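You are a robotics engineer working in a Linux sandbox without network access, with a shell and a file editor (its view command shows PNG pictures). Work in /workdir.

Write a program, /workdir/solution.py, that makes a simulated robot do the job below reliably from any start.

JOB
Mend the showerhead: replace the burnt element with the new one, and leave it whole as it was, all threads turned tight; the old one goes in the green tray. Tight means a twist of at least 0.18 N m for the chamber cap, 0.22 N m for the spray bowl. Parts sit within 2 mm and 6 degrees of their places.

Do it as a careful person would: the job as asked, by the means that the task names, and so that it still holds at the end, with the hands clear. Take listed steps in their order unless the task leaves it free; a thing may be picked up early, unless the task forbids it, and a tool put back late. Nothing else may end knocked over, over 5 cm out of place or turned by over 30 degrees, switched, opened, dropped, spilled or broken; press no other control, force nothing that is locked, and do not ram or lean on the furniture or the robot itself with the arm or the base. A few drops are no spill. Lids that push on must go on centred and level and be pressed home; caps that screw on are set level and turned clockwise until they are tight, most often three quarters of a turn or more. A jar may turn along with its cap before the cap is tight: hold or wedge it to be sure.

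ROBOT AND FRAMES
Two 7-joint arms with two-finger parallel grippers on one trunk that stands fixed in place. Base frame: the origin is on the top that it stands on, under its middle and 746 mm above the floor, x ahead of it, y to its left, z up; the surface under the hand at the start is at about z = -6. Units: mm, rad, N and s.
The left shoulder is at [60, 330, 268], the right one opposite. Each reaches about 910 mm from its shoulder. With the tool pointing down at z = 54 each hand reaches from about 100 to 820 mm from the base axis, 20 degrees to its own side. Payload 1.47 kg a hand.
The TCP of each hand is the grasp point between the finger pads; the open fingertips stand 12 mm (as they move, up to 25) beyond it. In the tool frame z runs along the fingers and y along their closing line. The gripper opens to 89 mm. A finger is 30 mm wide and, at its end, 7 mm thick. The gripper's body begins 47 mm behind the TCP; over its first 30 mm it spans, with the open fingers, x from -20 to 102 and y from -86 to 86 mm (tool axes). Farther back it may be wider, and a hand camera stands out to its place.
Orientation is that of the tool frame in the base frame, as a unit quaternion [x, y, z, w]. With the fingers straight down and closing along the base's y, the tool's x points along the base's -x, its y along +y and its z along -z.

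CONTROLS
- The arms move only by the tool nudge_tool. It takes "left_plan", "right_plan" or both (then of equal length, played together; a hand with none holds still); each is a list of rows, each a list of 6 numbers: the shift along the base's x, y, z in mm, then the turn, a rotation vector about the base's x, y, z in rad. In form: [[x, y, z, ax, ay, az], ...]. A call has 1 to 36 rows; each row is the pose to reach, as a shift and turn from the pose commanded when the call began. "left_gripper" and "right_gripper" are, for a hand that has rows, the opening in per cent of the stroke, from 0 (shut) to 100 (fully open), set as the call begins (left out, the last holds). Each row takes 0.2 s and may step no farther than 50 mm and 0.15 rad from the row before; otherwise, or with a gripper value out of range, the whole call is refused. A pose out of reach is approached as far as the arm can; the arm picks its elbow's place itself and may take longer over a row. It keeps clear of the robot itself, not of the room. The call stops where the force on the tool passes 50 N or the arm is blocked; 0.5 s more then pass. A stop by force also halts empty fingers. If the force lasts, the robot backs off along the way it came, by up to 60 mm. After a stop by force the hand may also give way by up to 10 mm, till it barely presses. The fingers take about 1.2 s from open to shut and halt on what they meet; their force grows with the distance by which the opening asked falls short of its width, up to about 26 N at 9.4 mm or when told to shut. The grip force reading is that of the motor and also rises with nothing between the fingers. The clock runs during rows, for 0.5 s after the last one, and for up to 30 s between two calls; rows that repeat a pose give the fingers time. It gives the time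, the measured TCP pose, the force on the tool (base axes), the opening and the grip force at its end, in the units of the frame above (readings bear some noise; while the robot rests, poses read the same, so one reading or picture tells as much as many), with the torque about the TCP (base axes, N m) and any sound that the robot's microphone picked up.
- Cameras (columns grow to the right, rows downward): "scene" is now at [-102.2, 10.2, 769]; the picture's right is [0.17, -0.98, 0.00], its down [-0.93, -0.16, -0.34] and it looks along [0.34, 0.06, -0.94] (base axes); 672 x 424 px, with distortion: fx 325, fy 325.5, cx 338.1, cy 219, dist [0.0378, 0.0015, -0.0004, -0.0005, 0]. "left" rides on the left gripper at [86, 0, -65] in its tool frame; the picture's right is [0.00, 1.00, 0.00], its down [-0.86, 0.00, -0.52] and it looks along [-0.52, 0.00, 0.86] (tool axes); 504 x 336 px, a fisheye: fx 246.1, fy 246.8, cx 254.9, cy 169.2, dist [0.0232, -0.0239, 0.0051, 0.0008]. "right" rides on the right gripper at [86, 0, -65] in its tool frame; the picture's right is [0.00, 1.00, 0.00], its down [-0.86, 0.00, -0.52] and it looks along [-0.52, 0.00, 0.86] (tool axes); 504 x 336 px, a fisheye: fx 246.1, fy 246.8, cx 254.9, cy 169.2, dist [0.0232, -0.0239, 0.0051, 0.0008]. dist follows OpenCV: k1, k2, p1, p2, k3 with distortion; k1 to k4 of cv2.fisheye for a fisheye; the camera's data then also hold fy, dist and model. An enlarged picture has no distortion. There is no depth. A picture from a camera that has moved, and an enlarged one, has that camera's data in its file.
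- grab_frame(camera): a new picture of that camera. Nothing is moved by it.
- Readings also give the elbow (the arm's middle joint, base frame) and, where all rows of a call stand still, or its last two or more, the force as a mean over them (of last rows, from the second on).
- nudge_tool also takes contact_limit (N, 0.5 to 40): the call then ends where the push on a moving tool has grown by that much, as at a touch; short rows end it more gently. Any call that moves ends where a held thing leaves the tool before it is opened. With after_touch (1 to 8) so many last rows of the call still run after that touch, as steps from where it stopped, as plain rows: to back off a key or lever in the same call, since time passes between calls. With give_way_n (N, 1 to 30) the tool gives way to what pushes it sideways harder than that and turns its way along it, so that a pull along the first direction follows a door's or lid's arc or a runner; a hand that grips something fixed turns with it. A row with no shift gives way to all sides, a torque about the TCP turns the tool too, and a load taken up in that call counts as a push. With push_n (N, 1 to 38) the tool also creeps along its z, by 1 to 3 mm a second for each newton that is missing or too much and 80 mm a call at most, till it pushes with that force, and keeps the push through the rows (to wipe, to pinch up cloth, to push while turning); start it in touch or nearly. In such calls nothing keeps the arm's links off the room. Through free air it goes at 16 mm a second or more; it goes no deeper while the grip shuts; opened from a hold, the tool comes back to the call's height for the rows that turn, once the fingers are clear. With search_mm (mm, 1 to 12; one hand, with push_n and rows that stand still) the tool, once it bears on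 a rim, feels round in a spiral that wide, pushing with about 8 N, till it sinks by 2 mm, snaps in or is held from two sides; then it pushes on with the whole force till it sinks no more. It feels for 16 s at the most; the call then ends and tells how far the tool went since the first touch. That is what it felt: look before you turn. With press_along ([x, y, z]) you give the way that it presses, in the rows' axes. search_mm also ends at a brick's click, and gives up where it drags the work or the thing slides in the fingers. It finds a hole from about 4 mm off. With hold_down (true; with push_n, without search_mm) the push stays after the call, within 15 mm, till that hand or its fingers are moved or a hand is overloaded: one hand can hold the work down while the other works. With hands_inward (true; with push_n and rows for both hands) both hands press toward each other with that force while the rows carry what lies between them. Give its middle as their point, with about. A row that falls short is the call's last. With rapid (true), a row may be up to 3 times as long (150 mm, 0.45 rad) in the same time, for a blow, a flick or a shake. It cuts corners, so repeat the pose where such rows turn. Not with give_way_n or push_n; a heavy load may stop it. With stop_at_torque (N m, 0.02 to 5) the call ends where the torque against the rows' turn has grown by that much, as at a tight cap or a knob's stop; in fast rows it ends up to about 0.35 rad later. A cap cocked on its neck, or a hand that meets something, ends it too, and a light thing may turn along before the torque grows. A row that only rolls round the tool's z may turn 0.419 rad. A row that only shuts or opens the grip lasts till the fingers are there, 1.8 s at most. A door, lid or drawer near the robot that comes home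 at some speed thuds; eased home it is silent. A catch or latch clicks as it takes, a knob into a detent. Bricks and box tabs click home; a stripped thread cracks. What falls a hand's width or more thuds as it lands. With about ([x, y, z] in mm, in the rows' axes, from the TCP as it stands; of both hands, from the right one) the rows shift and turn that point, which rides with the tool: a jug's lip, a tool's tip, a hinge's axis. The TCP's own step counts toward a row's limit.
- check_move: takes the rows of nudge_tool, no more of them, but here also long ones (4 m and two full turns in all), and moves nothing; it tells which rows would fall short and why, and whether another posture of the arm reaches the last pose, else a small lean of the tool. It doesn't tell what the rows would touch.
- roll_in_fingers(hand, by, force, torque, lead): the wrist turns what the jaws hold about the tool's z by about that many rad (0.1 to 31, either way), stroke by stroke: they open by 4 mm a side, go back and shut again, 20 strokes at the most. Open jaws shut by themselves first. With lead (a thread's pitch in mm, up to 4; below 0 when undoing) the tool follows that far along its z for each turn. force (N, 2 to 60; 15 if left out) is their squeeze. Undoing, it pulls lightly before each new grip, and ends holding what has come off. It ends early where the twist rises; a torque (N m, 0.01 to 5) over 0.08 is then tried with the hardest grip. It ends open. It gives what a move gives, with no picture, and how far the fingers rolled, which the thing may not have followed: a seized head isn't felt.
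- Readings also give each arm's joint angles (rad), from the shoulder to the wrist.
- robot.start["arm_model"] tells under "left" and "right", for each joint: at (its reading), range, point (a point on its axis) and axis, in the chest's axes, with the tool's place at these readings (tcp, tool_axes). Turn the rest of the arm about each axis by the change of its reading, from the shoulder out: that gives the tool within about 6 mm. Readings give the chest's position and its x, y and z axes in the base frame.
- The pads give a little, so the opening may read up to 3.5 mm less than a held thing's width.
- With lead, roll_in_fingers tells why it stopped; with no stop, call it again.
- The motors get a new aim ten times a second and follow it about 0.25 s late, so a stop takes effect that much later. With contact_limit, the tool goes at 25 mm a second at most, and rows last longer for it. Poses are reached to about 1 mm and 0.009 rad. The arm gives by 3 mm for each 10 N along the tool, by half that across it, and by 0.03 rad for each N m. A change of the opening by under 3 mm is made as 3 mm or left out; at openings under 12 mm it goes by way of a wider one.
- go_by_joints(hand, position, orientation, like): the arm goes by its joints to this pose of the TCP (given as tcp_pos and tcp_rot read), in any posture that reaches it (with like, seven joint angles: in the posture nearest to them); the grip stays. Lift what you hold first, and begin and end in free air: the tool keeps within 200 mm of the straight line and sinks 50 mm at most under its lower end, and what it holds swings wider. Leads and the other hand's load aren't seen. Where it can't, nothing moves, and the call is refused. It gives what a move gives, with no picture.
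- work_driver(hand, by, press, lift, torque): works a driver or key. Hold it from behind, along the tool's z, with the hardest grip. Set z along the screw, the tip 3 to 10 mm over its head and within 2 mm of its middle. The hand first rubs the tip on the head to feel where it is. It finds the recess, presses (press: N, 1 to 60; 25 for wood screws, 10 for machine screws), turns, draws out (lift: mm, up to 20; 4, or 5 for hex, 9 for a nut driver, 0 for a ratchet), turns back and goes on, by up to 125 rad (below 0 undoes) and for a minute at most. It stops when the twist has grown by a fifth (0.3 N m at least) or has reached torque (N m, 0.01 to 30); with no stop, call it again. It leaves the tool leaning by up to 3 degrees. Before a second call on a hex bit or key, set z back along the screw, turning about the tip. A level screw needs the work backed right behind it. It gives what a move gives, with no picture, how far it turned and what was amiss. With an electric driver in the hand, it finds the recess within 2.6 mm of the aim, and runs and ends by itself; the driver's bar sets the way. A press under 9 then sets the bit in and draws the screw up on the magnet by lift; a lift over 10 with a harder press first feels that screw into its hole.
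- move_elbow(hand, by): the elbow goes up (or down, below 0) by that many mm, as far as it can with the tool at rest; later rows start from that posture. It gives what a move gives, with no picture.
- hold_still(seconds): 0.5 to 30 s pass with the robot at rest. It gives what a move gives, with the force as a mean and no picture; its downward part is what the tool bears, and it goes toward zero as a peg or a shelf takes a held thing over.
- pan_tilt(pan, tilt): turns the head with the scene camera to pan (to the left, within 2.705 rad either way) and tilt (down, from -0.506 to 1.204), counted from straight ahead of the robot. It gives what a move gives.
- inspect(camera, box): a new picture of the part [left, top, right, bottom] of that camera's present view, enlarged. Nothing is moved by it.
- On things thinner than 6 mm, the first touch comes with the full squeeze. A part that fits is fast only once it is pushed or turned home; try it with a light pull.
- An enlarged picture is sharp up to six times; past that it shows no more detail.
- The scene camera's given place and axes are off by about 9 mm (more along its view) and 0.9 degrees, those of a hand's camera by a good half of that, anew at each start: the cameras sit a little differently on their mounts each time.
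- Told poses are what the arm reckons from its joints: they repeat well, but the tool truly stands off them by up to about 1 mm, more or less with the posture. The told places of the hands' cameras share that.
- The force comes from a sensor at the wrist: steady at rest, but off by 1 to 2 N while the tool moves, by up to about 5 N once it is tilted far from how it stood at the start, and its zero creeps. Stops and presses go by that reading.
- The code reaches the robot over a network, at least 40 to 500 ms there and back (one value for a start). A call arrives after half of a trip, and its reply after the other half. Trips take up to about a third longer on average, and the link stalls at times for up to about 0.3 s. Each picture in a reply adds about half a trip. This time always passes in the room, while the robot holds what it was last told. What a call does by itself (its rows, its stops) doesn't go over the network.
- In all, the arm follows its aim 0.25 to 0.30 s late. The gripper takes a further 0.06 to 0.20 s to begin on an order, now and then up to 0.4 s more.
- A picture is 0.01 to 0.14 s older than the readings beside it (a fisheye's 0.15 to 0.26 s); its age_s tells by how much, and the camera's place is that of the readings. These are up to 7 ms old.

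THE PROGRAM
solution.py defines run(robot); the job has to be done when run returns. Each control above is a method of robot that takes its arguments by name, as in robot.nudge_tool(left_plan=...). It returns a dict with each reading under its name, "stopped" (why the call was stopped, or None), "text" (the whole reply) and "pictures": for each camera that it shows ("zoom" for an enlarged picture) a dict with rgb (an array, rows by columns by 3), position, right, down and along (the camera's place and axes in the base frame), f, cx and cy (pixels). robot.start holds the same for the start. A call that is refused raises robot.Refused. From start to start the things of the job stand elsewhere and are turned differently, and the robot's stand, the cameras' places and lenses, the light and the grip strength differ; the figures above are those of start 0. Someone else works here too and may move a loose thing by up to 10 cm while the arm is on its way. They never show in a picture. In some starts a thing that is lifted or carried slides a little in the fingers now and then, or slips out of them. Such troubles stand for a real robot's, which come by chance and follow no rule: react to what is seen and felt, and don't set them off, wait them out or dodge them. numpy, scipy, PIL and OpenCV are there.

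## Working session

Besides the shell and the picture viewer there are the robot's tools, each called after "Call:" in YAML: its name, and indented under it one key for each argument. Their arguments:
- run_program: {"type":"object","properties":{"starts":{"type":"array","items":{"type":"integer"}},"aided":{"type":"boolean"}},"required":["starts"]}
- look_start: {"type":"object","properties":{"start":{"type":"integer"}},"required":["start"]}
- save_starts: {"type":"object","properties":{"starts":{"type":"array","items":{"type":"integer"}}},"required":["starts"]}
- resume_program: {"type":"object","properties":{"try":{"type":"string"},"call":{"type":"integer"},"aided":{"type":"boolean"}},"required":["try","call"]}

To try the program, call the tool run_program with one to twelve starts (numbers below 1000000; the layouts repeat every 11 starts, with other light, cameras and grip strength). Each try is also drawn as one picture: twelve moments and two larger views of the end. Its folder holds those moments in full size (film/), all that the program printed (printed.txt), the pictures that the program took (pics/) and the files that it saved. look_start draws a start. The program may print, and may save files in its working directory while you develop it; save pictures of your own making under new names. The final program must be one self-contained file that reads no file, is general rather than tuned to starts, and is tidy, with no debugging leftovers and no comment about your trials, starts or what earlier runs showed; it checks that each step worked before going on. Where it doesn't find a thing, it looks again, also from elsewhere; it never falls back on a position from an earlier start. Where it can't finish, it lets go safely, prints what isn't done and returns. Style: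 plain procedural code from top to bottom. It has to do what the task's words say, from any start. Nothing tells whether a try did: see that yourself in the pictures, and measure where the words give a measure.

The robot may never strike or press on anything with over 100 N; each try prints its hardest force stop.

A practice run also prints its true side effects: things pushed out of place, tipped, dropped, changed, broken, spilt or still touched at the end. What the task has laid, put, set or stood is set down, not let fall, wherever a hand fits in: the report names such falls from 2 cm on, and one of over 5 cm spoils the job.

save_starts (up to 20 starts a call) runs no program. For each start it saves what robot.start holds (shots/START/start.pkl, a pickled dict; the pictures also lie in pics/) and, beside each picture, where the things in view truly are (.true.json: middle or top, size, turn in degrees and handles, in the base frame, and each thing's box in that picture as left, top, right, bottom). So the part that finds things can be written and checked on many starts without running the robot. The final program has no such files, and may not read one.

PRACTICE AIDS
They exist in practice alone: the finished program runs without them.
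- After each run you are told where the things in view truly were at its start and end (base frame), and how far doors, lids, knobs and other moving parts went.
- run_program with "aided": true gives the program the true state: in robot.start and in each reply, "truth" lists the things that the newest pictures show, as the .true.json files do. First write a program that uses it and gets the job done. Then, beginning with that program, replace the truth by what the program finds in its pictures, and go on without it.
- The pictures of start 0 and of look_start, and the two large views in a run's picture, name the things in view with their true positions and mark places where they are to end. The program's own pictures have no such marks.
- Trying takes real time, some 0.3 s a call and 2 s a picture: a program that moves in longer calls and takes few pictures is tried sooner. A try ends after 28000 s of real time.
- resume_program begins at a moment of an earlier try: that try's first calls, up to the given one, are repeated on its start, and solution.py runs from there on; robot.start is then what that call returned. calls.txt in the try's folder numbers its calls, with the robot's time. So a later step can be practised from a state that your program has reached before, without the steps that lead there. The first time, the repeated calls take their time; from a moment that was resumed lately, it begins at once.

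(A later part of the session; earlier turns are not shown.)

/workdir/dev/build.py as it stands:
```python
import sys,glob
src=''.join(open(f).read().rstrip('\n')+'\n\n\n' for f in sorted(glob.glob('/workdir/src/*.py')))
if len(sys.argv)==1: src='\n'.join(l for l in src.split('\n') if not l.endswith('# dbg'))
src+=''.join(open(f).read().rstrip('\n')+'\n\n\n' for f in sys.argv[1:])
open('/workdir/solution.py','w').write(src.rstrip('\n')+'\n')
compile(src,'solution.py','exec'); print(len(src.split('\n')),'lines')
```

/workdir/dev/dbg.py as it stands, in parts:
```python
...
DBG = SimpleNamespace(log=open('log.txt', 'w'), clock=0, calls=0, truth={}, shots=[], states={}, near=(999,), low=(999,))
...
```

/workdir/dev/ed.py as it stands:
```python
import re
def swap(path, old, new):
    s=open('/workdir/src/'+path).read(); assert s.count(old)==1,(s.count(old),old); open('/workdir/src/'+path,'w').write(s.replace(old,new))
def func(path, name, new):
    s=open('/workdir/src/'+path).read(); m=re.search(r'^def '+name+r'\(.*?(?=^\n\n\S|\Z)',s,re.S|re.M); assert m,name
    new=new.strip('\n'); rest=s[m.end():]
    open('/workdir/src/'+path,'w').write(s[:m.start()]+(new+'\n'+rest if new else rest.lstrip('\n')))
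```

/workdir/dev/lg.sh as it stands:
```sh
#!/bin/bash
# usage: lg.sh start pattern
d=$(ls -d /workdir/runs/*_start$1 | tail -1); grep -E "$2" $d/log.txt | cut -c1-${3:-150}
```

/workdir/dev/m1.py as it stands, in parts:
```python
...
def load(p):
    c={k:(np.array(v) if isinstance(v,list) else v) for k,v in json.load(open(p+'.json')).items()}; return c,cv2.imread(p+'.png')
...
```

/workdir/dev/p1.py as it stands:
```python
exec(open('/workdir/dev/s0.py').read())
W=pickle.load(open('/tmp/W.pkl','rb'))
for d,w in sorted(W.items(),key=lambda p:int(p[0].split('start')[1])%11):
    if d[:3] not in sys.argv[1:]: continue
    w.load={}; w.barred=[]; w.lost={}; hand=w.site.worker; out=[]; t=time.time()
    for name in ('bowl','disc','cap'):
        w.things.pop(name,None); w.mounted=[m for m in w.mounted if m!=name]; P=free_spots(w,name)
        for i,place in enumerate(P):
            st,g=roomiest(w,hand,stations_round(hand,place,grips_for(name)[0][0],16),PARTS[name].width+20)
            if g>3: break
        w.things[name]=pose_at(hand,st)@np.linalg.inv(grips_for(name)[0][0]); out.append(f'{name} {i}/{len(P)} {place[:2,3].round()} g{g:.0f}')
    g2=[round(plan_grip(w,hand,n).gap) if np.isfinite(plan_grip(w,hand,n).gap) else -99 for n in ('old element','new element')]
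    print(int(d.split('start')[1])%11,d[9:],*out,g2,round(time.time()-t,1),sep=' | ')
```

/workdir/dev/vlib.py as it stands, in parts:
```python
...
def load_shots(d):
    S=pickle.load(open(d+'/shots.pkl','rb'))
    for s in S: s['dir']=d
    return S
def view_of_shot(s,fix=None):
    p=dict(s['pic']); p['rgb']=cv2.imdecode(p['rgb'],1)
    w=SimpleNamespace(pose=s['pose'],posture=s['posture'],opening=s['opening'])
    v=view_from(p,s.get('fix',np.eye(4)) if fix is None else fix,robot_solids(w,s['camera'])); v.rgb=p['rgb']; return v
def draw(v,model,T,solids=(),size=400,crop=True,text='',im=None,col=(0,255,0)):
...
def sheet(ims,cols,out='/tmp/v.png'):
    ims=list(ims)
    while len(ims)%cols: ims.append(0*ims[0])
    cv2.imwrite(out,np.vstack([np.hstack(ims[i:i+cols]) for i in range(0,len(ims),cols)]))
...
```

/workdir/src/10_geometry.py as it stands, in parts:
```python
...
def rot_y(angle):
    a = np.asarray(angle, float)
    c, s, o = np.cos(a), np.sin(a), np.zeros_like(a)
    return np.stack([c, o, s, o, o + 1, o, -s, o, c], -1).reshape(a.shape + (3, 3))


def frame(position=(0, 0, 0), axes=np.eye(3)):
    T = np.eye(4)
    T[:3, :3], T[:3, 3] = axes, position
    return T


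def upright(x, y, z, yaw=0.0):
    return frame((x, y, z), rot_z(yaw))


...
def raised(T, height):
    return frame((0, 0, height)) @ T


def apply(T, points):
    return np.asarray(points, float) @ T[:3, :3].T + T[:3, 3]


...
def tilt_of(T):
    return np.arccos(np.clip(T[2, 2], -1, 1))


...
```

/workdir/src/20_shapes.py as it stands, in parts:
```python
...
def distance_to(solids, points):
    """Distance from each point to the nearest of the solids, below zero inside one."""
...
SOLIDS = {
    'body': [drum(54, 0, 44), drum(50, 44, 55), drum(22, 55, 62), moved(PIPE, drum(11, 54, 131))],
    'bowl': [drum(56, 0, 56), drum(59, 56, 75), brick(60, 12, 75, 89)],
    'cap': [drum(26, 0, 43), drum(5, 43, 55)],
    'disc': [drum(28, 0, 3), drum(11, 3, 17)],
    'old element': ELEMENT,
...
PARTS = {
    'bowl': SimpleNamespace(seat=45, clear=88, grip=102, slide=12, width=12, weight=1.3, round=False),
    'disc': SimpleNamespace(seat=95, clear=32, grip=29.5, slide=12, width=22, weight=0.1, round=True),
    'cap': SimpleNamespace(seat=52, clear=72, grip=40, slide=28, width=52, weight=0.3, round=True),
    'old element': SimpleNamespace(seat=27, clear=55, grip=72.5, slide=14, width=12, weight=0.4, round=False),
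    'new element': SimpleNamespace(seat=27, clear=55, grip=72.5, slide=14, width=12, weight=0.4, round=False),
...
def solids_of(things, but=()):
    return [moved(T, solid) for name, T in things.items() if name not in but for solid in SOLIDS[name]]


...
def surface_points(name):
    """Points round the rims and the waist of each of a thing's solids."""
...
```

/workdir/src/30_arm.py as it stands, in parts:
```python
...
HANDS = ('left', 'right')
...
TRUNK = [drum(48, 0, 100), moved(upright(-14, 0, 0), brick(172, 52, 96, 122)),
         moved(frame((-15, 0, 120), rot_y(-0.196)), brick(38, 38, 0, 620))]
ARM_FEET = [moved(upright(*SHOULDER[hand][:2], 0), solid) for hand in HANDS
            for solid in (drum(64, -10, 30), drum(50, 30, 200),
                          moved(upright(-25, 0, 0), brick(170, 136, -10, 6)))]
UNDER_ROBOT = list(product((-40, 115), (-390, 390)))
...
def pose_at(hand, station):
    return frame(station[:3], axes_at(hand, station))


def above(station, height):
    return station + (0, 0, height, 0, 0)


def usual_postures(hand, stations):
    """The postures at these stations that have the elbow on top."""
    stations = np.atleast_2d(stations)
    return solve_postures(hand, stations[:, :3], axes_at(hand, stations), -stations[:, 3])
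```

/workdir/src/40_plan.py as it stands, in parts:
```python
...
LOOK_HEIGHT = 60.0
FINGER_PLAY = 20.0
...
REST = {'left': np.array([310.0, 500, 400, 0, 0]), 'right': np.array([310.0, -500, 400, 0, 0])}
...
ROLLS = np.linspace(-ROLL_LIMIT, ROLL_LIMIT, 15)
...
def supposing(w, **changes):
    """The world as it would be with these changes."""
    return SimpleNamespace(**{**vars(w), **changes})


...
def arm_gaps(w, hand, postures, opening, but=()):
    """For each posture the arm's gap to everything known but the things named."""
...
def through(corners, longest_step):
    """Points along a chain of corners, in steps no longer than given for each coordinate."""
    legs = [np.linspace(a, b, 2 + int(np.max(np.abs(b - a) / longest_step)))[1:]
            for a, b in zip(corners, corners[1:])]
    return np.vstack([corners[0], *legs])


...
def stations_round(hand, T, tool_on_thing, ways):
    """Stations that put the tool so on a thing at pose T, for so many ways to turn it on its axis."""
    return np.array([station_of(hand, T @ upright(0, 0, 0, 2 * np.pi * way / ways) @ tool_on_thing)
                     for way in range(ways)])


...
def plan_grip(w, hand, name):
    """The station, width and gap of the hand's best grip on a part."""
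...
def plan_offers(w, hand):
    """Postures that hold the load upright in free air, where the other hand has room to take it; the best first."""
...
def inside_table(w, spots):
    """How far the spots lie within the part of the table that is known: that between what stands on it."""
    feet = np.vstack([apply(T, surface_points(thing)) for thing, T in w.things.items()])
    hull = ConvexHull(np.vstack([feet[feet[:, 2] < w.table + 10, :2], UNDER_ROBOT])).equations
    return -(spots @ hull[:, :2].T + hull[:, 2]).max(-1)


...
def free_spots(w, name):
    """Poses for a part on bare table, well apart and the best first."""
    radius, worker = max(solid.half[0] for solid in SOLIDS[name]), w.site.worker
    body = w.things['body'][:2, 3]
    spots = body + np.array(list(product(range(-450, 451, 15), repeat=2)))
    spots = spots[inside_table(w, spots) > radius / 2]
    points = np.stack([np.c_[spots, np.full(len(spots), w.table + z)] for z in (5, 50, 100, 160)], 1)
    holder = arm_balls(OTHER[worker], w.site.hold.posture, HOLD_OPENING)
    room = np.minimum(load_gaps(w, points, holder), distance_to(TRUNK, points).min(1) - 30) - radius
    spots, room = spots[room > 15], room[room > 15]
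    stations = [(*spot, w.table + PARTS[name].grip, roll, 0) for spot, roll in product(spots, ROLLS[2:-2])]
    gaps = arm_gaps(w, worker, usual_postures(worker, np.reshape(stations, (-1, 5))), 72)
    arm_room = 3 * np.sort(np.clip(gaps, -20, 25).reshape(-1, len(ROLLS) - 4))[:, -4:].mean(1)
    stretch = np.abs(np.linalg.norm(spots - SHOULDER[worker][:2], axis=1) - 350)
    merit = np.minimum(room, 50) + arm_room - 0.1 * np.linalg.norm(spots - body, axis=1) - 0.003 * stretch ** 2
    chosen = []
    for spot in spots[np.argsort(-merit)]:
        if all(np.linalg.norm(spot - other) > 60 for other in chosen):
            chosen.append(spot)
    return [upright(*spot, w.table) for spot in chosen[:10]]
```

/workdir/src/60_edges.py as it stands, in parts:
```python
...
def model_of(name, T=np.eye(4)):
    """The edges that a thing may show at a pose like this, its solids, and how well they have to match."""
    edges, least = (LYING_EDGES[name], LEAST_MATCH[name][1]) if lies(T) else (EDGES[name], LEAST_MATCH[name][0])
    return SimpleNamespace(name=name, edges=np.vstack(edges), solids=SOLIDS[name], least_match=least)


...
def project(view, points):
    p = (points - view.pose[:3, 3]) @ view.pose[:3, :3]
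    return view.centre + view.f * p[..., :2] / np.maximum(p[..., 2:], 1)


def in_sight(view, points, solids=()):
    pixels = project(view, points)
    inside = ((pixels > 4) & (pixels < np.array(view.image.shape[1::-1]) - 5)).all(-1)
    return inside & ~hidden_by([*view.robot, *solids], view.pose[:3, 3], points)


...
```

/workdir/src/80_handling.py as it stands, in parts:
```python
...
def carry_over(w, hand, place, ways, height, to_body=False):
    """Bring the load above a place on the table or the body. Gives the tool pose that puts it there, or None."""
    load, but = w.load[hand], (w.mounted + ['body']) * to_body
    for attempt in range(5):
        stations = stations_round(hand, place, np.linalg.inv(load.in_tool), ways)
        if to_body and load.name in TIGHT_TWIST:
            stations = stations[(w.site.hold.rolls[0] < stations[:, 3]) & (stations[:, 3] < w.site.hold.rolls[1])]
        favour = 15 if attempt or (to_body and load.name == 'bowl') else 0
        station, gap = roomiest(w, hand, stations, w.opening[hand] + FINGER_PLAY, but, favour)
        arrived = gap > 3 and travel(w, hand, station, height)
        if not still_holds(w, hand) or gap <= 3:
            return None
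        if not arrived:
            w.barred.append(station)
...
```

```bash
cd /workdir && cat > /tmp/e.py <<'E'
exec(open('/workdir/dev/ed.py').read())
swap('40_plan.py',"""    stations = [(*spot, w.table + PARTS[name].grip, roll, 0) for spot, roll in product(spots, ROLLS[2:-2])]
    gaps = arm_gaps(w, worker, usual_postures(worker, np.reshape(stations, (-1, 5))), 72)
    arm_room = 3 * np.sort(np.clip(gaps, -20, 25).reshape(-1, len(ROLLS) - 4))[:, -4:].mean(1)
""","""    rolls, heights = ROLLS[2:-2], w.table + PARTS[name].grip + np.linspace(0, LOOK_HEIGHT, 3)
    stations = np.reshape([(*spot, z, roll, 0) for spot, roll, z in product(spots, rolls, heights)], (-1, 5))
    gaps = arm_gaps(w, worker, usual_postures(worker, stations), 72).reshape(-1, len(rolls), len(heights)).min(2)
    arm_room = 3 * np.sort(np.clip(gaps, -20, 25))[:, -4:].mean(1)
""")
swap('80_handling.py',"""        stations = stations_round(hand, place, np.linalg.inv(load.in_tool), ways)
""","""        stations = np.vstack([stations_round(hand, place, np.linalg.inv(load.in_tool), count) for count in (2, ways)])
""")
E
python3 /tmp/e.py; python3 dev/p1.py 037 036;  time python3 dev/p2.py; grep -h MOVED runs/*/printed.txt | wc -l; grep MOVED runs/*/printed.txt | grep -v 036_ | cut -c6-90
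```

```text
0 | 0 | bowl 0/6 [ 326. -247.] g24 | disc 0/10 [281.  -7.] g24 | cap 0/10 [ 71. 128.] g27 | [19, 33] | 1.4
1 | 1 | bowl 0/6 [ 347. -184.] g26 | disc 0/10 [257.  11.] g37 | cap 0/10 [ 77. 131.] g25 | [47, 30] | 1.5
1 | 45 | bowl 0/7 [ 347. -184.] g24 | disc 0/10 [257.  11.] g37 | cap 0/10 [ 62. 131.] g24 | [48, 30] | 1.5
1 | 56 | bowl 0/6 [ 355. -187.] g32 | disc 0/10 [265.   8.] g27 | cap 0/10 [ 70. 128.] g22 | [45, 33] | 1.6
2 | 2 | bowl 0/4 [ 282. -192.] g91 | disc 0/10 [147. -57.] g23 | cap 0/10 [252.  33.] g23 | [38, 31] | 1.1
2 | 57 | bowl 0/5 [ 285. -191.] g90 | disc 0/10 [150. -56.] g24 | cap 0/10 [255.  34.] g23 | [37, 29] | 1.2
3 | 3 | bowl 0/8 [ 340. -189.] g23 | disc 0/10 [265.  21.] g29 | cap 0/10 [280. -54.] g22 | [48, 24] | 1.6
3 | 58 | bowl 0/7 [ 341. -189.] g45 | disc 0/10 [266.  21.] g29 | cap 0/10 [281. -54.] g22 | [48, 24] | 1.6
4 | 4 | bowl 0/9 [ 314. -165.] g93 | disc 0/10 [164.  30.] g25 | cap 0/10 [ 74. 135.] g29 | [22, 22] | 1.8
4 | 59 | bowl 0/8 [ 302. -157.] g90 | disc 0/10 [152.  98.] g37 | cap 0/10 [152.  23.] g25 | [18, 24] | 1.5
5 | 5 | bowl 0/6 [ 279. -151.] g83 | disc 0/10 [294.  14.] g22 | cap 0/10 [264.  89.] g25 | [44, 21] | 0.9
5 | 60 | bowl 0/5 [ 324. -180.] g63 | disc 0/10 [294. -30.] g26 | cap 0/10 [279.  60.] g32 | [43, 21] | 1.1
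6 | 6 | bowl 0/5 [269. -31.] g59 | disc 0/10 [ 74. 134.] g23 | cap 0/10 [ 299. -316.] g38 | [32, 19] | 1.2
6 | 61 | bowl 0/4 [270. -17.] g58 | disc 0/10 [ 75. 133.] g25 | cap 0/10 [ 300. -317.] g32 | [31, 19] | 1.2
7 | 7 | bowl 0/6 [ 314. -187.] g22 | disc 0/10 [ 209. -127.] g36 | cap 0/10 [ -16. -142.] g19 | [36, 10] | 1.1
7 | 51 | bowl 0/7 [ 310. -186.] g22 | disc 0/10 [ 85. 129.] g24 | cap 0/10 [ 205. -126.] g34 | [46, 10] | 1.1
7 | 62 | bowl 0/6 [ 311. -188.] g22 | disc 0/10 [ 206. -128.] g36 | cap 0/10 [ -19. -143.] g20 | [34, 10] | 1.0
8 | 63 | bowl 0/4 [ 285. -251.] g30 | disc 0/10 [ 30. 154.] g26 | cap 0/10 [240.   4.] g19 | [25, 25] | 0.6
9 | 9 | bowl 0/10 [ 330. -417.] g87 | disc 0/10 [ 285. -267.] g27 | cap 0/10 [ 300. -192.] g18 | [28, 18] | 2.5
10 | 10 | bowl 0/6 [-168.  178.] g27 | disc 0/10 [  42. -137.] g21 | cap 0/10 [207. -17.] g16 | [48, 24] | 1.3
10 | 65 | bowl 0/7 [-153.  176.] g25 | disc 0/10 [207.  -4.] g19 | cap 0/10 [  42. -139.] g19 | [48, 29] | 1.3
{'new element': [138, 7, 10], 'cap': [133, 7, 2], 'disc': [149, 1, 0], 'bowl': [154, 0, 0]}
15
022_start0/printed.txt:MOVED disc [49.59 44.25 -0.4   0.    0.    0.  ] 0 471.3
022_start9/printed.txt:MOVED bowl [-16.88 -55.75  -0.1    0.     0.    -0.  ] 0 531.4
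024_start11/printed.txt:MOVED new element [-108.  -81.] 354.2
024_start11/printed.txt:MOVED new element [-6. 49.] 363.9
024_start13/printed.txt:MOVED new element [-33. -55.] 626.1
026_start19/printed.txt:MOVED disc [-33.  59.] 622.8
027_start25/printed.txt:MOVED cap [-15. -47.] 468.4
029_start30/printed.txt:MOVED bowl [-41.  84.] 776.0
032_start42/printed.txt:MOVED cap [-80. -14.] 691.5
032_start49/printed.txt:MOVED disc [-0. 71.] 594.1
032_start55/printed.txt:MOVED bowl [-64.   5.] 589.9
034_start45/printed.txt:MOVED bowl [85. 26.] 326.0
035_start45/printed.txt:MOVED bowl [110.  31.] 327.0
real	0m41.250s
user	0m40.274s
sys	0m0.745s
```

```bash
cd /workdir && cat > /tmp/a.py <<'E'
exec(open('/workdir/dev/s0.py').read())
import json
ims=[]
for d in ('037_start62','037_start57','037_start59','037_start65','036_start9','037_start63'):
    S=load_shots('runs/'+d); W=pickle.load(open('/tmp/W.pkl','rb'))[d]
    feet = np.vstack([apply(T, surface_points(thing)) for thing, T in W.things.items()])
    P=np.vstack([feet[feet[:, 2] < W.table + 10, :2], UNDER_ROBOT]); P=P[ConvexHull(P).vertices]; P=np.c_[through(list(P)+[P[0]],8)]; P=np.c_[P,np.full(len(P),W.table)]
    best=max([s for s in S if s['camera']=='scene'],key=lambda s:in_sight(view_of_shot(s),P).sum()); v=view_of_shot(best); im=v.rgb[...,::-1].copy()
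    for p in project(v,P): cv2.circle(im,tuple(p.round().astype(int).tolist()),1,(0,255,0),-1)
    ims.append(cv2.resize(im,(600,440)))
sheet(ims,2)
E
python3 /tmp/a.py
```

```text
(no output)
```

View /tmp/v.png

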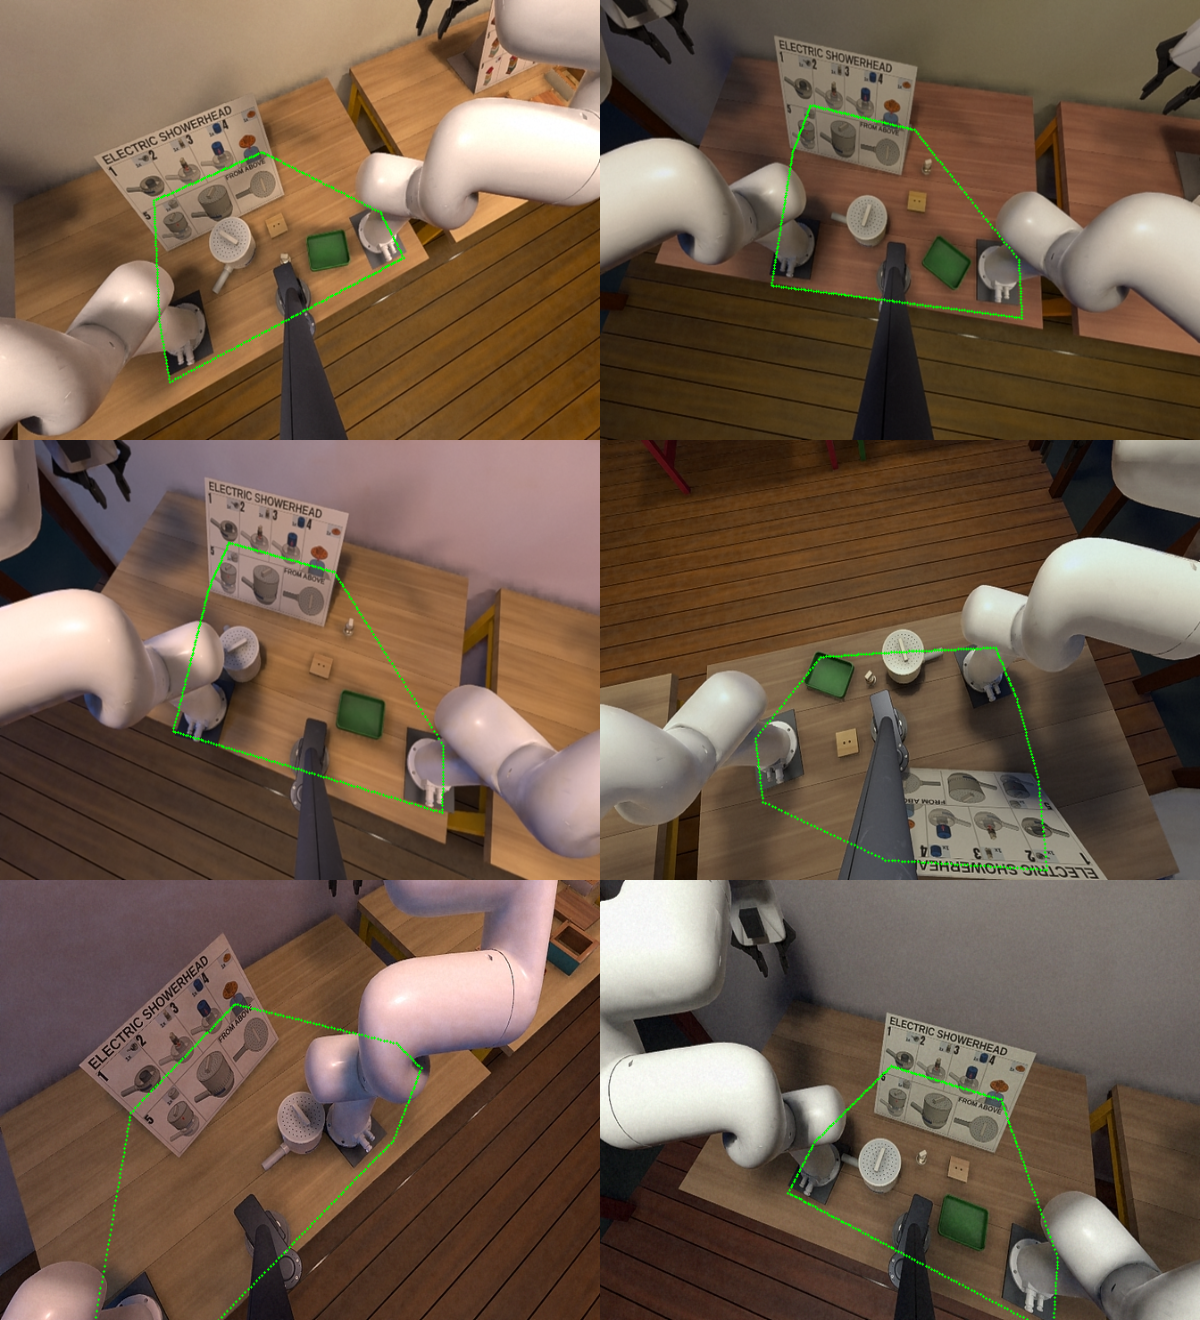

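```bash
cd /workdir && cat > /tmp/e.py <<'E'
exec(open('/workdir/dev/ed.py').read())
swap('40_plan.py',"""    merit = np.minimum(room, 50) + arm_room - 0.1 * np.linalg.norm(spots - body, axis=1) - 0.003 * stretch ** 2
""","""    merit = (np.minimum(room, 50) + arm_room + 0.2 * np.minimum(inside_table(w, spots), 60)
             - 0.1 * np.linalg.norm(spots - body, axis=1) - 0.003 * stretch ** 2)
""")
E
python3 /tmp/e.py; python3 dev/p1.py 037 | cut -c1-120; cat > dev/lean.py <<'E'
_grips_for = grips_for; FORCE = {}; DONE = set()
def grips_for(name):
    g = _grips_for(name)
    return [(T, wd, 0 if i == FORCE[name] else 12) for i, (T, wd, h) in enumerate(g)] if name in FORCE else g
_fetch = fetch
def fetch(w, name):
    if name in ('cap', 'disc', 'bowl') and name not in w.mounted and name not in DONE:
        k = int(abs(w.robot.start['left_tcp_pos'][0]) * 10); FORCE[name] = {'cap': 1 + k % 4, 'disc': 1 + (k + 2) % 4, 'bowl': 1 + k % 9}[name]
    _fetch(w, name)
    if w.load and name in FORCE:
        l = list(w.load.values())[0]; print('LEAN', name, FORCE.pop(name), round(np.pi - tilt_of(l.in_tool), 2), l.width, DBG.calls); DONE.add(name)
E
python3 dev/build.py dev/dbg.py dev/lean.py
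```

```text
1 | 45 | bowl 0/7 [ 347. -184.] g24 | disc 0/10 [257.  11.] g37 | cap 0/10 [ 62. 131.] g24 | [48, 30] | 1.5
1 | 56 | bowl 0/6 [ 340. -187.] g35 | disc 0/10 [265.   8.] g27 | cap 0/10 [ 70. 128.] g22 | [45, 33] | 1.6
2 | 57 | bowl 0/5 [ 285. -191.] g90 | disc 0/10 [150. -56.] g24 | cap 0/10 [255.  34.] g23 | [37, 29] | 1.2
3 | 58 | bowl 0/7 [ 326. -174.] g33 | disc 0/10 [266.  21.] g29 | cap 0/10 [ 56. 126.] g20 | [48, 24] | 1.5
4 | 59 | bowl 0/8 [ 302. -157.] g90 | disc 0/10 [152.  98.] g37 | cap 0/10 [152.  23.] g25 | [18, 24] | 1.6
5 | 60 | bowl 0/5 [ 294. -150.] g78 | disc 0/10 [294.  15.] g23 | cap 0/10 [264.  90.] g25 | [43, 21] | 1.0
6 | 61 | bowl 0/5 [270. -17.] g58 | disc 0/10 [ 75. 133.] g25 | cap 0/10 [ 270. -242.] g32 | [31, 19] | 1.2
7 | 51 | bowl 0/7 [ 310. -186.] g22 | disc 0/10 [ 85. 129.] g24 | cap 0/10 [ 205. -126.] g34 | [46, 10] | 1.1
7 | 62 | bowl 0/6 [ 311. -188.] g22 | disc 0/10 [ 206. -128.] g36 | cap 0/10 [ -19. -143.] g20 | [34, 10] | 1.1
8 | 63 | bowl 0/4 [ 225. -191.] g51 | disc 0/10 [ 30. 154.] g26 | cap 0/10 [240.   4.] g19 | [25, 25] | 0.6
10 | 65 | bowl 0/7 [-153.  176.] g25 | disc 0/10 [  42. -139.] g19 | cap 0/10 [207.  -4.] g8 | [48, 22] | 1.2
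2206 lines
```

Call:
run_program:
  starts: [62,66,68,70,75]
  aided: true

```text
start 62: the program ran to its end; ended at 1242 s after 582 calls; force stops 0; side effects: none; picture: runs/038_start62/film.png
truly, at the start (base frame, mm): showerhead body middle [165.0, 142.0, 30.0], turned -52.0 degrees; new element middle [104.0, -15.0, 30.0], turned 155.0 degrees; spray bowl middle [189.0, 111.0, 89.0], turned -52.0 degrees; green tray top [74.0, -152.0, 3.0], turned -104.0 degrees; showerhead leaflet middle [388.0, 127.0, 132.0], turned -88.0 degrees; small wooden block middle [213.0, -25.0, 6.0], turned -89.0 degrees
truly, at the end (base frame, mm): showerhead body middle [165.0, 141.0, 30.0], turned -52.0 degrees; new element middle [189.0, 111.0, 57.0], turned 127.0 degrees; spray bowl middle [189.0, 111.0, 89.0], turned -52.0 degrees; burnt element middle [68.0, -147.0, 18.0], turned -85.0 degrees; green tray top [72.0, -145.0, 3.0], turned -107.0 degrees
SLID disc [ 1.13 -0.45  3.65] 1 369.4
LEAN cap 1 0.3 52.1 307
LEAN disc 3 0.55 22.1 390
LEAN bowl 6 0.55 59.9 418
SLID bowl [0.06 0.42 3.9 ] 0 1072.4
The showerhead is mended.
END new [ 0  0 58]t0 bowl[ 0  0 90]t0 old t 95 (22, 21, 159) (166, 53) cpu 49

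start 66: the program ran to its end; ended at 622 s after 338 calls; force stops 0; side effects: none; picture: runs/038_start66/film.png
truly, at the start (base frame, mm): showerhead body middle [184.0, 90.0, 30.0], turned -102.0 degrees; new element middle [287.0, 79.0, 30.0], turned -155.0 degrees; spray bowl middle [176.0, 53.0, 89.0], turned -102.0 degrees; green tray top [107.0, -146.0, 3.0], turned -124.0 degrees; showerhead leaflet middle [458.0, 41.0, 132.0], turned -102.0 degrees; small wooden block middle [236.0, -103.0, 6.0], turned -97.0 degrees; tray middle [107.0, -146.0, 13.0], turned -124.0 degrees
truly, at the end (base frame, mm): showerhead body middle [183.0, 90.0, 30.0], turned -102.0 degrees; new element middle [349.0, 116.0, 14.0], turned 157.0 degrees; baffle disc middle [280.0, -7.0, 8.0], turned -67.0 degrees; chamber cap middle [70.0, 130.0, 27.0], turned 69.0 degrees; spray bowl middle [325.0, -247.0, 44.0], turned 113.0 degrees; burnt element middle [104.0, -140.0, 18.0], turned -105.0 degrees; green tray top [107.0, -139.0, 3.0], turned -126.0 degrees
SLID cap [2.55 0.17 6.41] 1 340.4
MOVED new element [-111.  -27.] 445.5
MOVED new element [187.  94.] 606.8
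Stopped: neither hand has room to take the new element.
Not done: plug in the new element, screw the chamber cap tight, put back the baffle disc, screw the spray bowl tight.
END new [174  64  15]t95 bowl[ 150 -299   45]t0 old t 95 (24, 21, 139) (177, 56) cpu 136

start 68: the program ran to its end; ended at 976 s after 574 calls; force stops 0; side effects: none; picture: runs/038_start68/film.png
truly, at the start (base frame, mm): showerhead body middle [137.0, 131.0, 25.0], turned -102.0 degrees; new element middle [341.0, -84.0, 25.0], turned 23.0 degrees; spray bowl middle [129.0, 94.0, 84.0], turned -102.0 degrees; green tray top [60.0, -163.0, -2.0], turned -120.0 degrees; showerhead leaflet middle [439.0, 200.0, 127.0], turned -97.0 degrees; small wooden block middle [233.0, -58.0, 1.0], turned -92.0 degrees
truly, at the end (base frame, mm): showerhead body middle [135.0, 132.0, 25.0], turned -102.0 degrees; new element middle [127.0, 95.0, 52.0], turned 78.0 degrees; spray bowl middle [127.0, 94.0, 84.0], turned -102.0 degrees; burnt element middle [65.0, -163.0, 13.0], turned -55.0 degrees; green tray top [60.0, -163.0, -2.0], turned -120.0 degrees
LEAN cap 2 0.3 52.0 343
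MOVED disc [-46.  63.] 729.9
LEAN disc 4 0.55 21.6 442
LEAN bowl 7 0.55 59.9 474
The showerhead is mended.
END new [ 0  1 58]t0 bowl[ 0  0 90]t0 old t 95 (25, 15, 348) (167, 53) cpu 63

start 70: the program ran to its end; ended at 1074 s after 583 calls; force stops 0; side effects: none; picture: runs/038_start70/film.png
truly, at the start (base frame, mm): showerhead body middle [223.0, 275.0, 23.0], turned -137.0 degrees; new element middle [370.0, -56.0, 23.0], turned -91.0 degrees; spray bowl middle [194.0, 249.0, 81.0], turned -137.0 degrees; green tray top [139.0, -124.0, -4.0], turned -92.0 degrees; showerhead leaflet middle [484.0, 226.0, 124.0], turned -95.0 degrees; small wooden block middle [246.0, 11.0, -1.0], turned -96.0 degrees
truly, at the end (base frame, mm): showerhead body middle [222.0, 276.0, 23.0], turned -137.0 degrees; new element middle [194.0, 250.0, 50.0], turned -138.0 degrees; spray bowl middle [194.0, 250.0, 81.0], turned -137.0 degrees; burnt element middle [147.0, -127.0, 10.0], turned -91.0 degrees; green tray top [139.0, -124.0, -4.0], turned -92.0 degrees
LEAN cap 3 0.56 52.1 397
LEAN disc 1 0.3 21.6 466
LEAN bowl 1 0.0 60.0 489
The showerhead is mended.
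END new [ 0  0 58]t0 bowl[ 0  0 89]t0 old t 95 (46, 21, 370) (163, 343) cpu 70

start 75: the program ran to its end; ended at 1208 s after 610 calls; force stops 0; side effects: none; picture: runs/038_start75/film.png
truly, at the start (base frame, mm): showerhead body middle [122.0, -173.0, 22.0], turned -91.0 degrees; new element middle [229.0, -469.0, 22.0], turned 48.0 degrees; spray bowl middle [121.0, -211.0, 80.0], turned -91.0 degrees; green tray top [90.0, -531.0, -5.0], turned -89.0 degrees; showerhead leaflet middle [433.0, -107.0, 123.0], turned -78.0 degrees; tray middle [90.0, -531.0, 5.0], turned -89.0 degrees
truly, at the end (base frame, mm): showerhead body middle [131.0, -168.0, 22.0], turned -94.0 degrees; new element middle [128.0, -206.0, 49.0], turned 86.0 degrees; spray bowl middle [128.0, -207.0, 80.0], turned -92.0 degrees; burnt element middle [88.0, -529.0, 9.0], turned 69.0 degrees; green tray top [91.0, -529.0, -5.0], turned -89.0 degrees; small wooden block middle [209.0, -362.0, -2.0], turned -94.0 degrees
LEAN cap 3 0.55 51.6 409
LEAN disc 1 0.3 22.0 487
LEAN bowl 8 0.55 12.0 512
The showerhead is mended.
END new [ 0  0 58]t0 bowl[ 0 -1 89]t0 old t 95 (20, 24, 406) (149, 89) cpu 67
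```

```bash
cd /workdir && dev/lg.sh 66 '.' 190 | grep -v settle | awk '$1>=228' | head -90
```

```text
229  388.3      > nudge_tool stopped in row 11 (right hand): touch
229  388.3 tray [  69.54 -139.22   39.61   -1.72    1.2 ] 20.15 [-0.41 -3.71 25.79] True -0.11
233  397.9 travel right 22 [ 139.37 -146.18  259.83    0.01    0.35] True
234  397.9 best fit tray True 1.92
234  397.9 SEEN tray [-0.84  7.6   0.31] err [-0.23  1.23 -1.14] -0.5 tilt 0
235  397.9 in tray 0.26 [np.int64(1032), np.int64(1076), np.int64(1108)]
239  406.6 travel right 28 [286.53  78.64 130.05  -2.19   0.  ] True
240  406.6 best fit new element True 1.59
240  406.6 SEEN new element [1.26 1.04 0.25] ASTRAY err [-61.2  -36.31  13.8 ] tilt 0.0 91
246  415.3 shut to 0.0
247  417.0 GRIP FAILED right 31.9 [-0.4  0.3  0.1] [-0.3   0.31 -0.25]
251  420.7 travel right 3 [287.8   79.69 130.05  -2.2    0.  ] True
252  420.7 best fit new element False 0
253  420.7 spot right new element [227.8   19.69] 60.0 [0.47 0.42 0.38 0.35]
254  420.7 best fit new element True 1.05
257  436.6 travel right 27 [178.47  -8.02 255.43  -0.05   0.35] True
258  436.6 spot right new element [201.73  47.87] 30 [0.47 0.47 0.46 0.39]
259  436.6 best fit new element False 0
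261  445.5 swing right False [257.36  24.   255.43   1.67   0.35]
262  445.5 spot right new element [201.73  47.87] 30 [0.5  0.47 0.43 0.4 ]
263  445.5 best fit new element True 1.06
263  445.5 SEEN new element [-111.14  -26.84   21.15] ASTRAY err [-171.66  -66.13   35.55] tilt 5.64 95
277  475.3 travel left 32 [ 313.51 -218.25  281.7    -0.08    0.2 ] True
278  475.3 best fit bowl True 2.23
278  475.3 SEEN bowl [-0.04 -5.75  8.04] ASTRAY err [ 0.82 -6.81  6.08] tilt 1.13 0
280  481.8 swing left False [ 345.32 -261.87  215.38   -2.43    0.  ]
281  481.8 best fit bowl True 2.1
281  481.8 SEEN bowl [-5.64  9.52 -0.79] ASTRAY err [-5.53  3.4   5.3 ] tilt 0.2 0
283  487.2 travel left 17 [ 344.99 -184.36  197.41   -0.93    0.4 ] True
284  487.2 best fit bowl True 2.18
284  487.2 SEEN bowl [ 3.66 -7.91  1.82] ASTRAY err [-1.73 -4.34  7.12] tilt 0.23 0
286  494.5 swing left False [ 338.71 -252.    217.15    1.12   -0.3 ]
287  494.5 best fit bowl True 1.96
287  494.5 SEEN bowl [11.12  2.1  -5.4 ] err [ 9.4  -2.42  2.22] -0.2 tilt 0
289  498.6 travel left 10 [ 320.59 -264.28  207.35    1.94    0.  ] True
290  498.6 best fit bowl True 2.12
290  498.6 SEEN bowl [-2.44  5.15  6.67] ASTRAY err [7.14 3.45 4.71] tilt 0.95 0
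290  498.6 calibrated left 5 [  -0.39    4.75   10.11    0.45   -0.13   -0.3   325.67 -248.06   -2.45   22.7 ] 3.14
290  498.6 SEEN bowl [-6.29 -3.79 -6.67] err [ 0.67 -1.06 -1.45] -0.2 tilt 0
299  516.4 travel right 28 [174.84  46.3  154.3   -1.48   0.26] True
301  517.9 travel right 3 [174.84  46.3  154.3   -1.48   0.26] True
302  517.9 best fit new element True 1.12
302  517.9 SEEN new element [  0.97  -5.28 -10.49] ASTRAY err [-169.36  -67.41   25.13] tilt 4.19 95
305  521.4 travel right 3 [179.09  50.81 144.03  -1.48   0.24] True
306  521.4 best fit new element False 0
307  521.4 spot right new element [119.64 -11.41] 60.0 [0.57 0.38 0.37 0.36]
308  521.4 best fit new element False 0
309  521.4 best fit new element False 0
310  521.4 spot right new element [119.64 108.59] 60.0 [0.38 0.38 0.37 0.  ]
311  521.4 best fit new element False 0
312  521.4 best fit new element False 0
313  521.4 best fit new element False 0
314  521.4 spot right new element [239.64 -11.41] 60.0 [0.47 0.42 0.38 0.37]
315  521.4 best fit new element False 0
316  521.4 best fit new element False 0
317  521.4 spot right new element [239.64 108.59] 60.0 [0.49 0.45 0.41 0.38]
318  521.4 best fit new element False 0
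319  521.4 best fit new element False 0
322  558.2 travel right 28 [ 310. -500.  400.    0.    0.] True
323  558.2 spot scene new element [ 74.64 -56.41] 105.0 [0.44 0.   0.   0.  ]
324  558.2 best fit new element False 0
325  558.2 spot scene new element [ 74.64 153.59] 105.0 [0.42 0.   0.   0.  ]
326  558.2 best fit new element False 0
327  558.2 spot scene new element [284.64 -56.41] 105.0 [0. 0. 0. 0.]
328  558.2 spot scene new element [284.64 153.59] 105.0 [0.53 0.47 0.42 0.41]
329  558.2 best fit new element True 1.39
332  606.8 travel left 24 [310.51 157.91 189.1   -0.22   0.35] True
333  606.8 spot left new element [351.69 114.74] 30 [0.58 0.57 0.51 0.46]
334  606.8 best fit new element True 1.61
334  606.8 SEEN new element [187.19  94.47   6.71] ASTRAY err [ 0.85 -1.01 -1.4 ] tilt 94.28 95
338  621.9 body [183.0, 90.0, 30.0] -102.0 0 [-1.0, 61.0]
338  621.9 new element [349.0, 116.0, 14.0] 157.0 95 [-11.0, 38.0]
338  621.9 bowl [325.0, -247.0, 44.0] 113.0 0 [-1.0, 88.0]
338  621.9 leaflet [458.0, 41.0, 132.0] -102.0 0 [-1.0, 264.0]
338  621.9 block [236.0, -103.0, 6.0] -97.0 0 [-1.0, 13.0]
338  621.9 tray [107.0, -139.0, 3.0] -126.0 0 [-1.0, 27.0]
338  621.9 disc [280.0, -7.0, 8.0] -67.0 0 [-1.0, 16.0]
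338  621.9 cap [70.0, 130.0, 27.0] 69.0 0 [-1.0, 54.0]
338  621.9 old element [104.0, -140.0, 18.0] -105.0 95 [-2.0, 37.0]
```

```bash
cd /workdir && cat > /tmp/a.py <<'E'
exec(open('/workdir/dev/s0.py').read())
S=load_shots('runs/038_start66'); last=None
for s in S:
    t=s['truth'].get('new element'); k=t and (t['centre'],t['tilt'])
    if k!=last: print(s['call'],s['tag'],k); last=k
ims=[]
for s in S:
    if s['call'] in (240,252,263,333):
        v=view_of_shot(s); T=s['things']['new element']; ims.append(draw(v,model_of('new element'),T,crop=False,text=str(s['call'])))
sheet(ims,2)
E
python3 /tmp/a.py; ls runs/038_start66/pics | sed -n '1,3p;$p'; sed -n 238,247p runs/038_start66/calls.txt | cut -c1-160
```

```text
11 spot leaflet ([287.0, 79.0, 30.0], 0)
240 spot new element ([349.0, 116.0, 15.0], 91)
252 spot new element ([349.0, 116.0, 14.0], 95)
000_left.json
000_left.png
000_right.json
384_scene.png
238 404.8 s nudge_tool
239 406.6 s nudge_tool
240 406.7 s inspect
241 407.9 s nudge_tool
242 410.3 s nudge_tool
243 411.2 s nudge_tool
244 412.6 s nudge_tool
245 413.9 s nudge_tool
246 415.3 s nudge_tool
247 417.0 s nudge_tool
```

View /tmp/v.png

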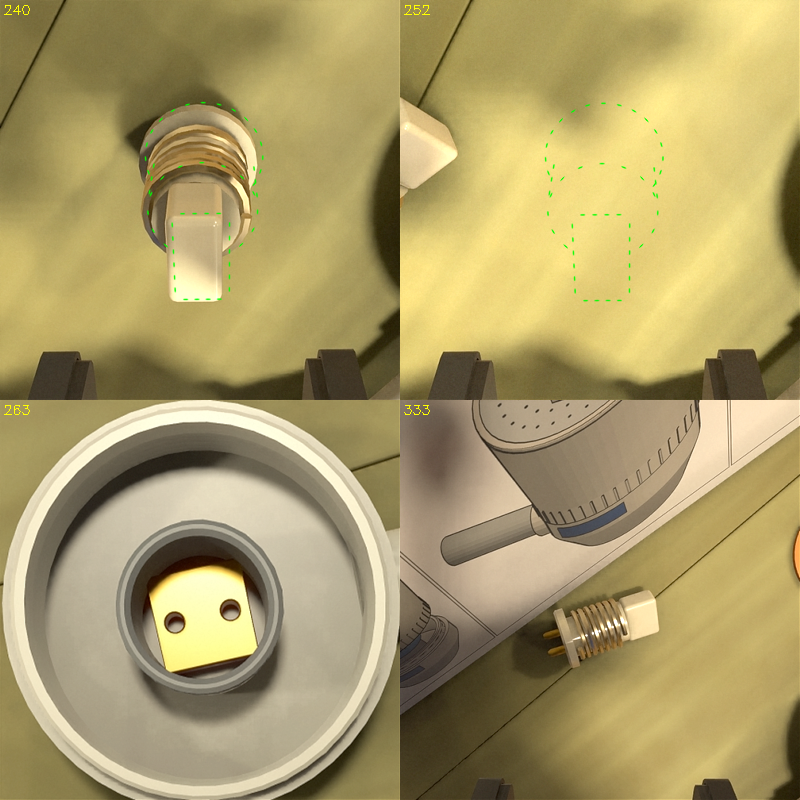

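```bash
cd /workdir && cat > /tmp/a.py <<'E'
exec(open('/workdir/dev/s0.py').read())
for d,n in (('024_start11','new element'),('024_start13','new element'),('038_start66','new element'),('022_start0','disc'),('022_start9','bowl'),('026_start19','disc'),('027_start25','cap'),('029_start30','bowl'),('032_start42','cap'),('032_start49','disc'),('032_start55','bowl'),('038_start68','disc')):
    try: S=load_shots('runs/'+d)
    except Exception as e: print(d,'none'); continue
    last=None; out=[]
    for s in S:
        t=s['truth'].get(n)
        if t and last and np.hypot(*np.subtract(t['centre'],last['centre'])[:2])>25 and last['centre'][2]<50 and t['centre'][2]<50:
            r=max(q.half[0] for q in SOLIDS[n]); c=np.r_[t['centre'][:2],s['table']+5]
            out.append((s['call'],last['centre'],last['yaw'],t['centre'],t['yaw'],t['tilt'],{o:round(float(x-r)) for o,x in [(o,distance_to(q,c)) for o,q in [(o,solids_of({o:U})) for o,U in s['things'].items() if o!=n]+[('trunk',TRUNK),('feet',ARM_FEET)]] if x-r<60}))
        last=t
    print(d,n,out[:1])
E
python3 /tmp/a.py
```

```text
024_start11 new element [(198, [287.0, 79.0, 25.0], -155.0, [338.0, 79.0, 8.0], 96.0, 95, {'leaflet': 13, 'bowl': 14})]
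024_start13 new element [(187, [341.0, -84.0, 31.0], 24.0, [359.0, -126.0, 14.0], 24.0, 95, {})]
038_start66 new element [(240, [287.0, 79.0, 30.0], -155.0, [349.0, 116.0, 15.0], 153.0, 91, {'leaflet': 13})]Traceback (most recent call last):
  File "/tmp/a.py", line 9, in <module>
    r=max(q.half[0] for q in SOLIDS[n]); c=np.r_[t['centre'][:2],s['table']+5]
                                                                 ~^^^^^^^^^
KeyError: 'table'
```

```bash
cd /workdir && sed -i "s/s\['table'\]+5/0/; s/s\['things'\]/s.get('things',{})/" /tmp/a.py && python3 /tmp/a.py | tail -9; grep -E "SEEN new element" runs/024_start1[13]/log.txt | cut -c1-170 | head -12
```

```text
022_start0 disc [(217, [281.0, -7.0, 3.0], -157.0, [331.0, 37.0, 3.0], -158.0, 0, {'leaflet': 1})]
022_start9 bowl [(175, [331.0, -417.0, 39.0], 90.0, [314.0, -473.0, 39.0], 90.0, 0, {'new element': 10, 'block': 51})]
026_start19 disc [(322, [157.0, -9.0, 1.0], 158.0, [123.0, 49.0, 1.0], 161.0, 0, {'body': 10, 'new element': 54, 'cap': 52, 'trunk': 56})]
027_start25 cap [(255, [280.0, -66.0, 24.0], 90.0, [265.0, -114.0, 24.0], 90.0, 0, {'leaflet': 49, 'block': 9, 'bowl': 14})]
029_start30 bowl [(410, [256.0, -268.0, 40.0], 112.0, [215.0, -184.0, 40.0], 112.0, 0, {'leaflet': 32, 'tray': 17, 'block': 14})]
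032_start42 cap [(352, [292.0, -253.0, 24.0], -134.0, [212.0, -267.0, 24.0], -133.0, 0, {'body': 51})]
032_start49 disc [(329, [294.0, -15.0, 3.0], -90.0, [293.0, 42.0, 3.0], -89.0, 0, {'leaflet': 25, 'block': 33})]
032_start55 bowl [(369, [324.0, -247.0, 39.0], 113.0, [260.0, -242.0, 39.0], 113.0, 0, {'leaflet': 54, 'block': 47})]
038_start68 disc [(421, [148.0, -55.0, 3.0], -134.0, [100.0, 7.0, 3.0], -134.0, 0, {'body': 26, 'trunk': 24})]
runs/024_start11/log.txt: 44   66.3 SEEN new element [0. 0. 0.] err [ 0.31  1.27 -1.56] 0.5 tilt 0
runs/024_start11/log.txt:201  354.2 SEEN new element [-107.55  -80.85   -0.01] err [-158.24  -79.58    6.02] -5.4 tilt 95
runs/024_start11/log.txt:209  363.9 SEEN new element [-5.97 49.37  0.04] err [-164.21  -30.21    6.08] -17.5 tilt 95
runs/024_start13/log.txt:115  237.5 SEEN new element [0. 0. 0.] err [-286.4   -20.34   -1.84] -52.4 tilt 0
runs/024_start13/log.txt:286  626.1 SEEN new element [-33.01 -55.29  -0.  ] err [-337.42  -33.62    1.69] 39.1 tilt 95
runs/024_start13/log.txt:289  632.9 SEEN new element [ 4.87 10.43  0.08] err [-332.54  -23.19    1.77] 39.2 tilt 95
```

```bash
cd /workdir && cat > dev/p3.py <<'E'
exec(open('/workdir/dev/s0.py').read())
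W=pickle.load(open('/tmp/W.pkl','rb')); rng=np.random.default_rng(1); R={}; name='new element'; seen=set(); CASES=[]
def finger_points(o):
    return np.array([(x*k,s*(o/2+y*f),z) for s in (1,-1) for f in (0,1) for y,z,k in ((7,25,.75),(9,12,.9),(12,0,1),(22,-20,1)) for x in (-15,0,15)])
for d,w in sorted(W.items(),key=lambda p:int(p[0].split('start')[1])%11):
    L=int(d.split('start')[1])%11
    if L in seen: continue
    seen.add(L); w.load={}; w.barred=[]; w.lost={}; hand=w.site.worker
    for part in ('bowl','disc','cap'):
        w.things.pop(part,None); w.mounted=[m for m in w.mounted if m!=part]; w.things[part]=free_spots(w,part)[0]
    w.things.pop('old element'); w.mounted=[]; w.posture={h:usual_postures(h,REST[h])[0] for h in HANDS}; w.holder=None
    T0=w.things[name]; n=0; sol=solids_of(w.things,[name])+TRUNK+ARM_FEET; out=''; t=time.time()
    while n<12:
        a=rng.uniform(0,6.28); T=frame(np.r_[np.cos(a),np.sin(a),0]*rng.uniform(45,100))@T0
        if distance_to(sol,apply(T,surface_points(name))).min()<10: n+=0.01; continue
        T=T@upright(0,0,0,rng.choice([0,np.pi])+rng.normal(0,.4))@frame((3,0,17),rot_y(1.66))@upright(0,0,0,rng.uniform(0,3))
        if distance_to(sol,apply(T,surface_points(name))).min()<0: continue
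        n+=1; u=supposing(w,things={**w.things,name:T}); G={h:plan_grip(u,h,name) for h in HANDS}
        h=max(HANDS,key=lambda h:min(G[h].gap,8)+5*(h!=hand)); g=G[h]; k='.'
        if g.gap<=0: k='N'
        else:
            P=pose_at(h,g.station); o=g.width+getattr(g,'play',FINGER_PLAY)
            if min(distance_to(sol,apply(raised(P,z),finger_points(o))).min() for z in (0,20,40))<0: k='T'
            elif arm_gaps(u,h,usual_postures(h,above(g.station,60)),o)[0]<3: k='A'
            elif len(sys.argv)>1:
                u.things.pop(name); u.load={h:SimpleNamespace(name=name,in_tool=np.linalg.inv(P)@T,width=27)}; u.posture={**u.posture,h:usual_postures(h,above(g.station,55))[0]}; u.pose={**u.pose,h:raised(P,55)}; u.opening={**u.opening,h:27}
                if not list(islice(plan_offers(u,h),1)): k='H'
        if k!='.': CASES.append((L,k,u,h,g))
        out+=k; R[k]=R.get(k,0)+1
    print(L,out,round(time.time()-t))
print(R); pickle.dump(CASES,open('/tmp/cases.pkl','wb'))
E
time python3 dev/p3.py
```

```text
0 .T.....TT.T. 0
1 N.NN...NNTN. 0
2 ..NN....TNN. 0
3 TNTNNNNN...N 0
4 N.NN.NT....N 0
5 NTNT.NN..T.N 0
6 T..NNNTN.... 0
7 T..NN..NAN.N 0
8 ...N.T.T.NNN 0
9 ..T.N....T.T 0
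10 N.TNN.NTNNNN 0
{'.': 60, 'T': 22, 'N': 49, 'A': 1}
real	0m12.950s
user	0m12.766s
sys	0m0.356s
```

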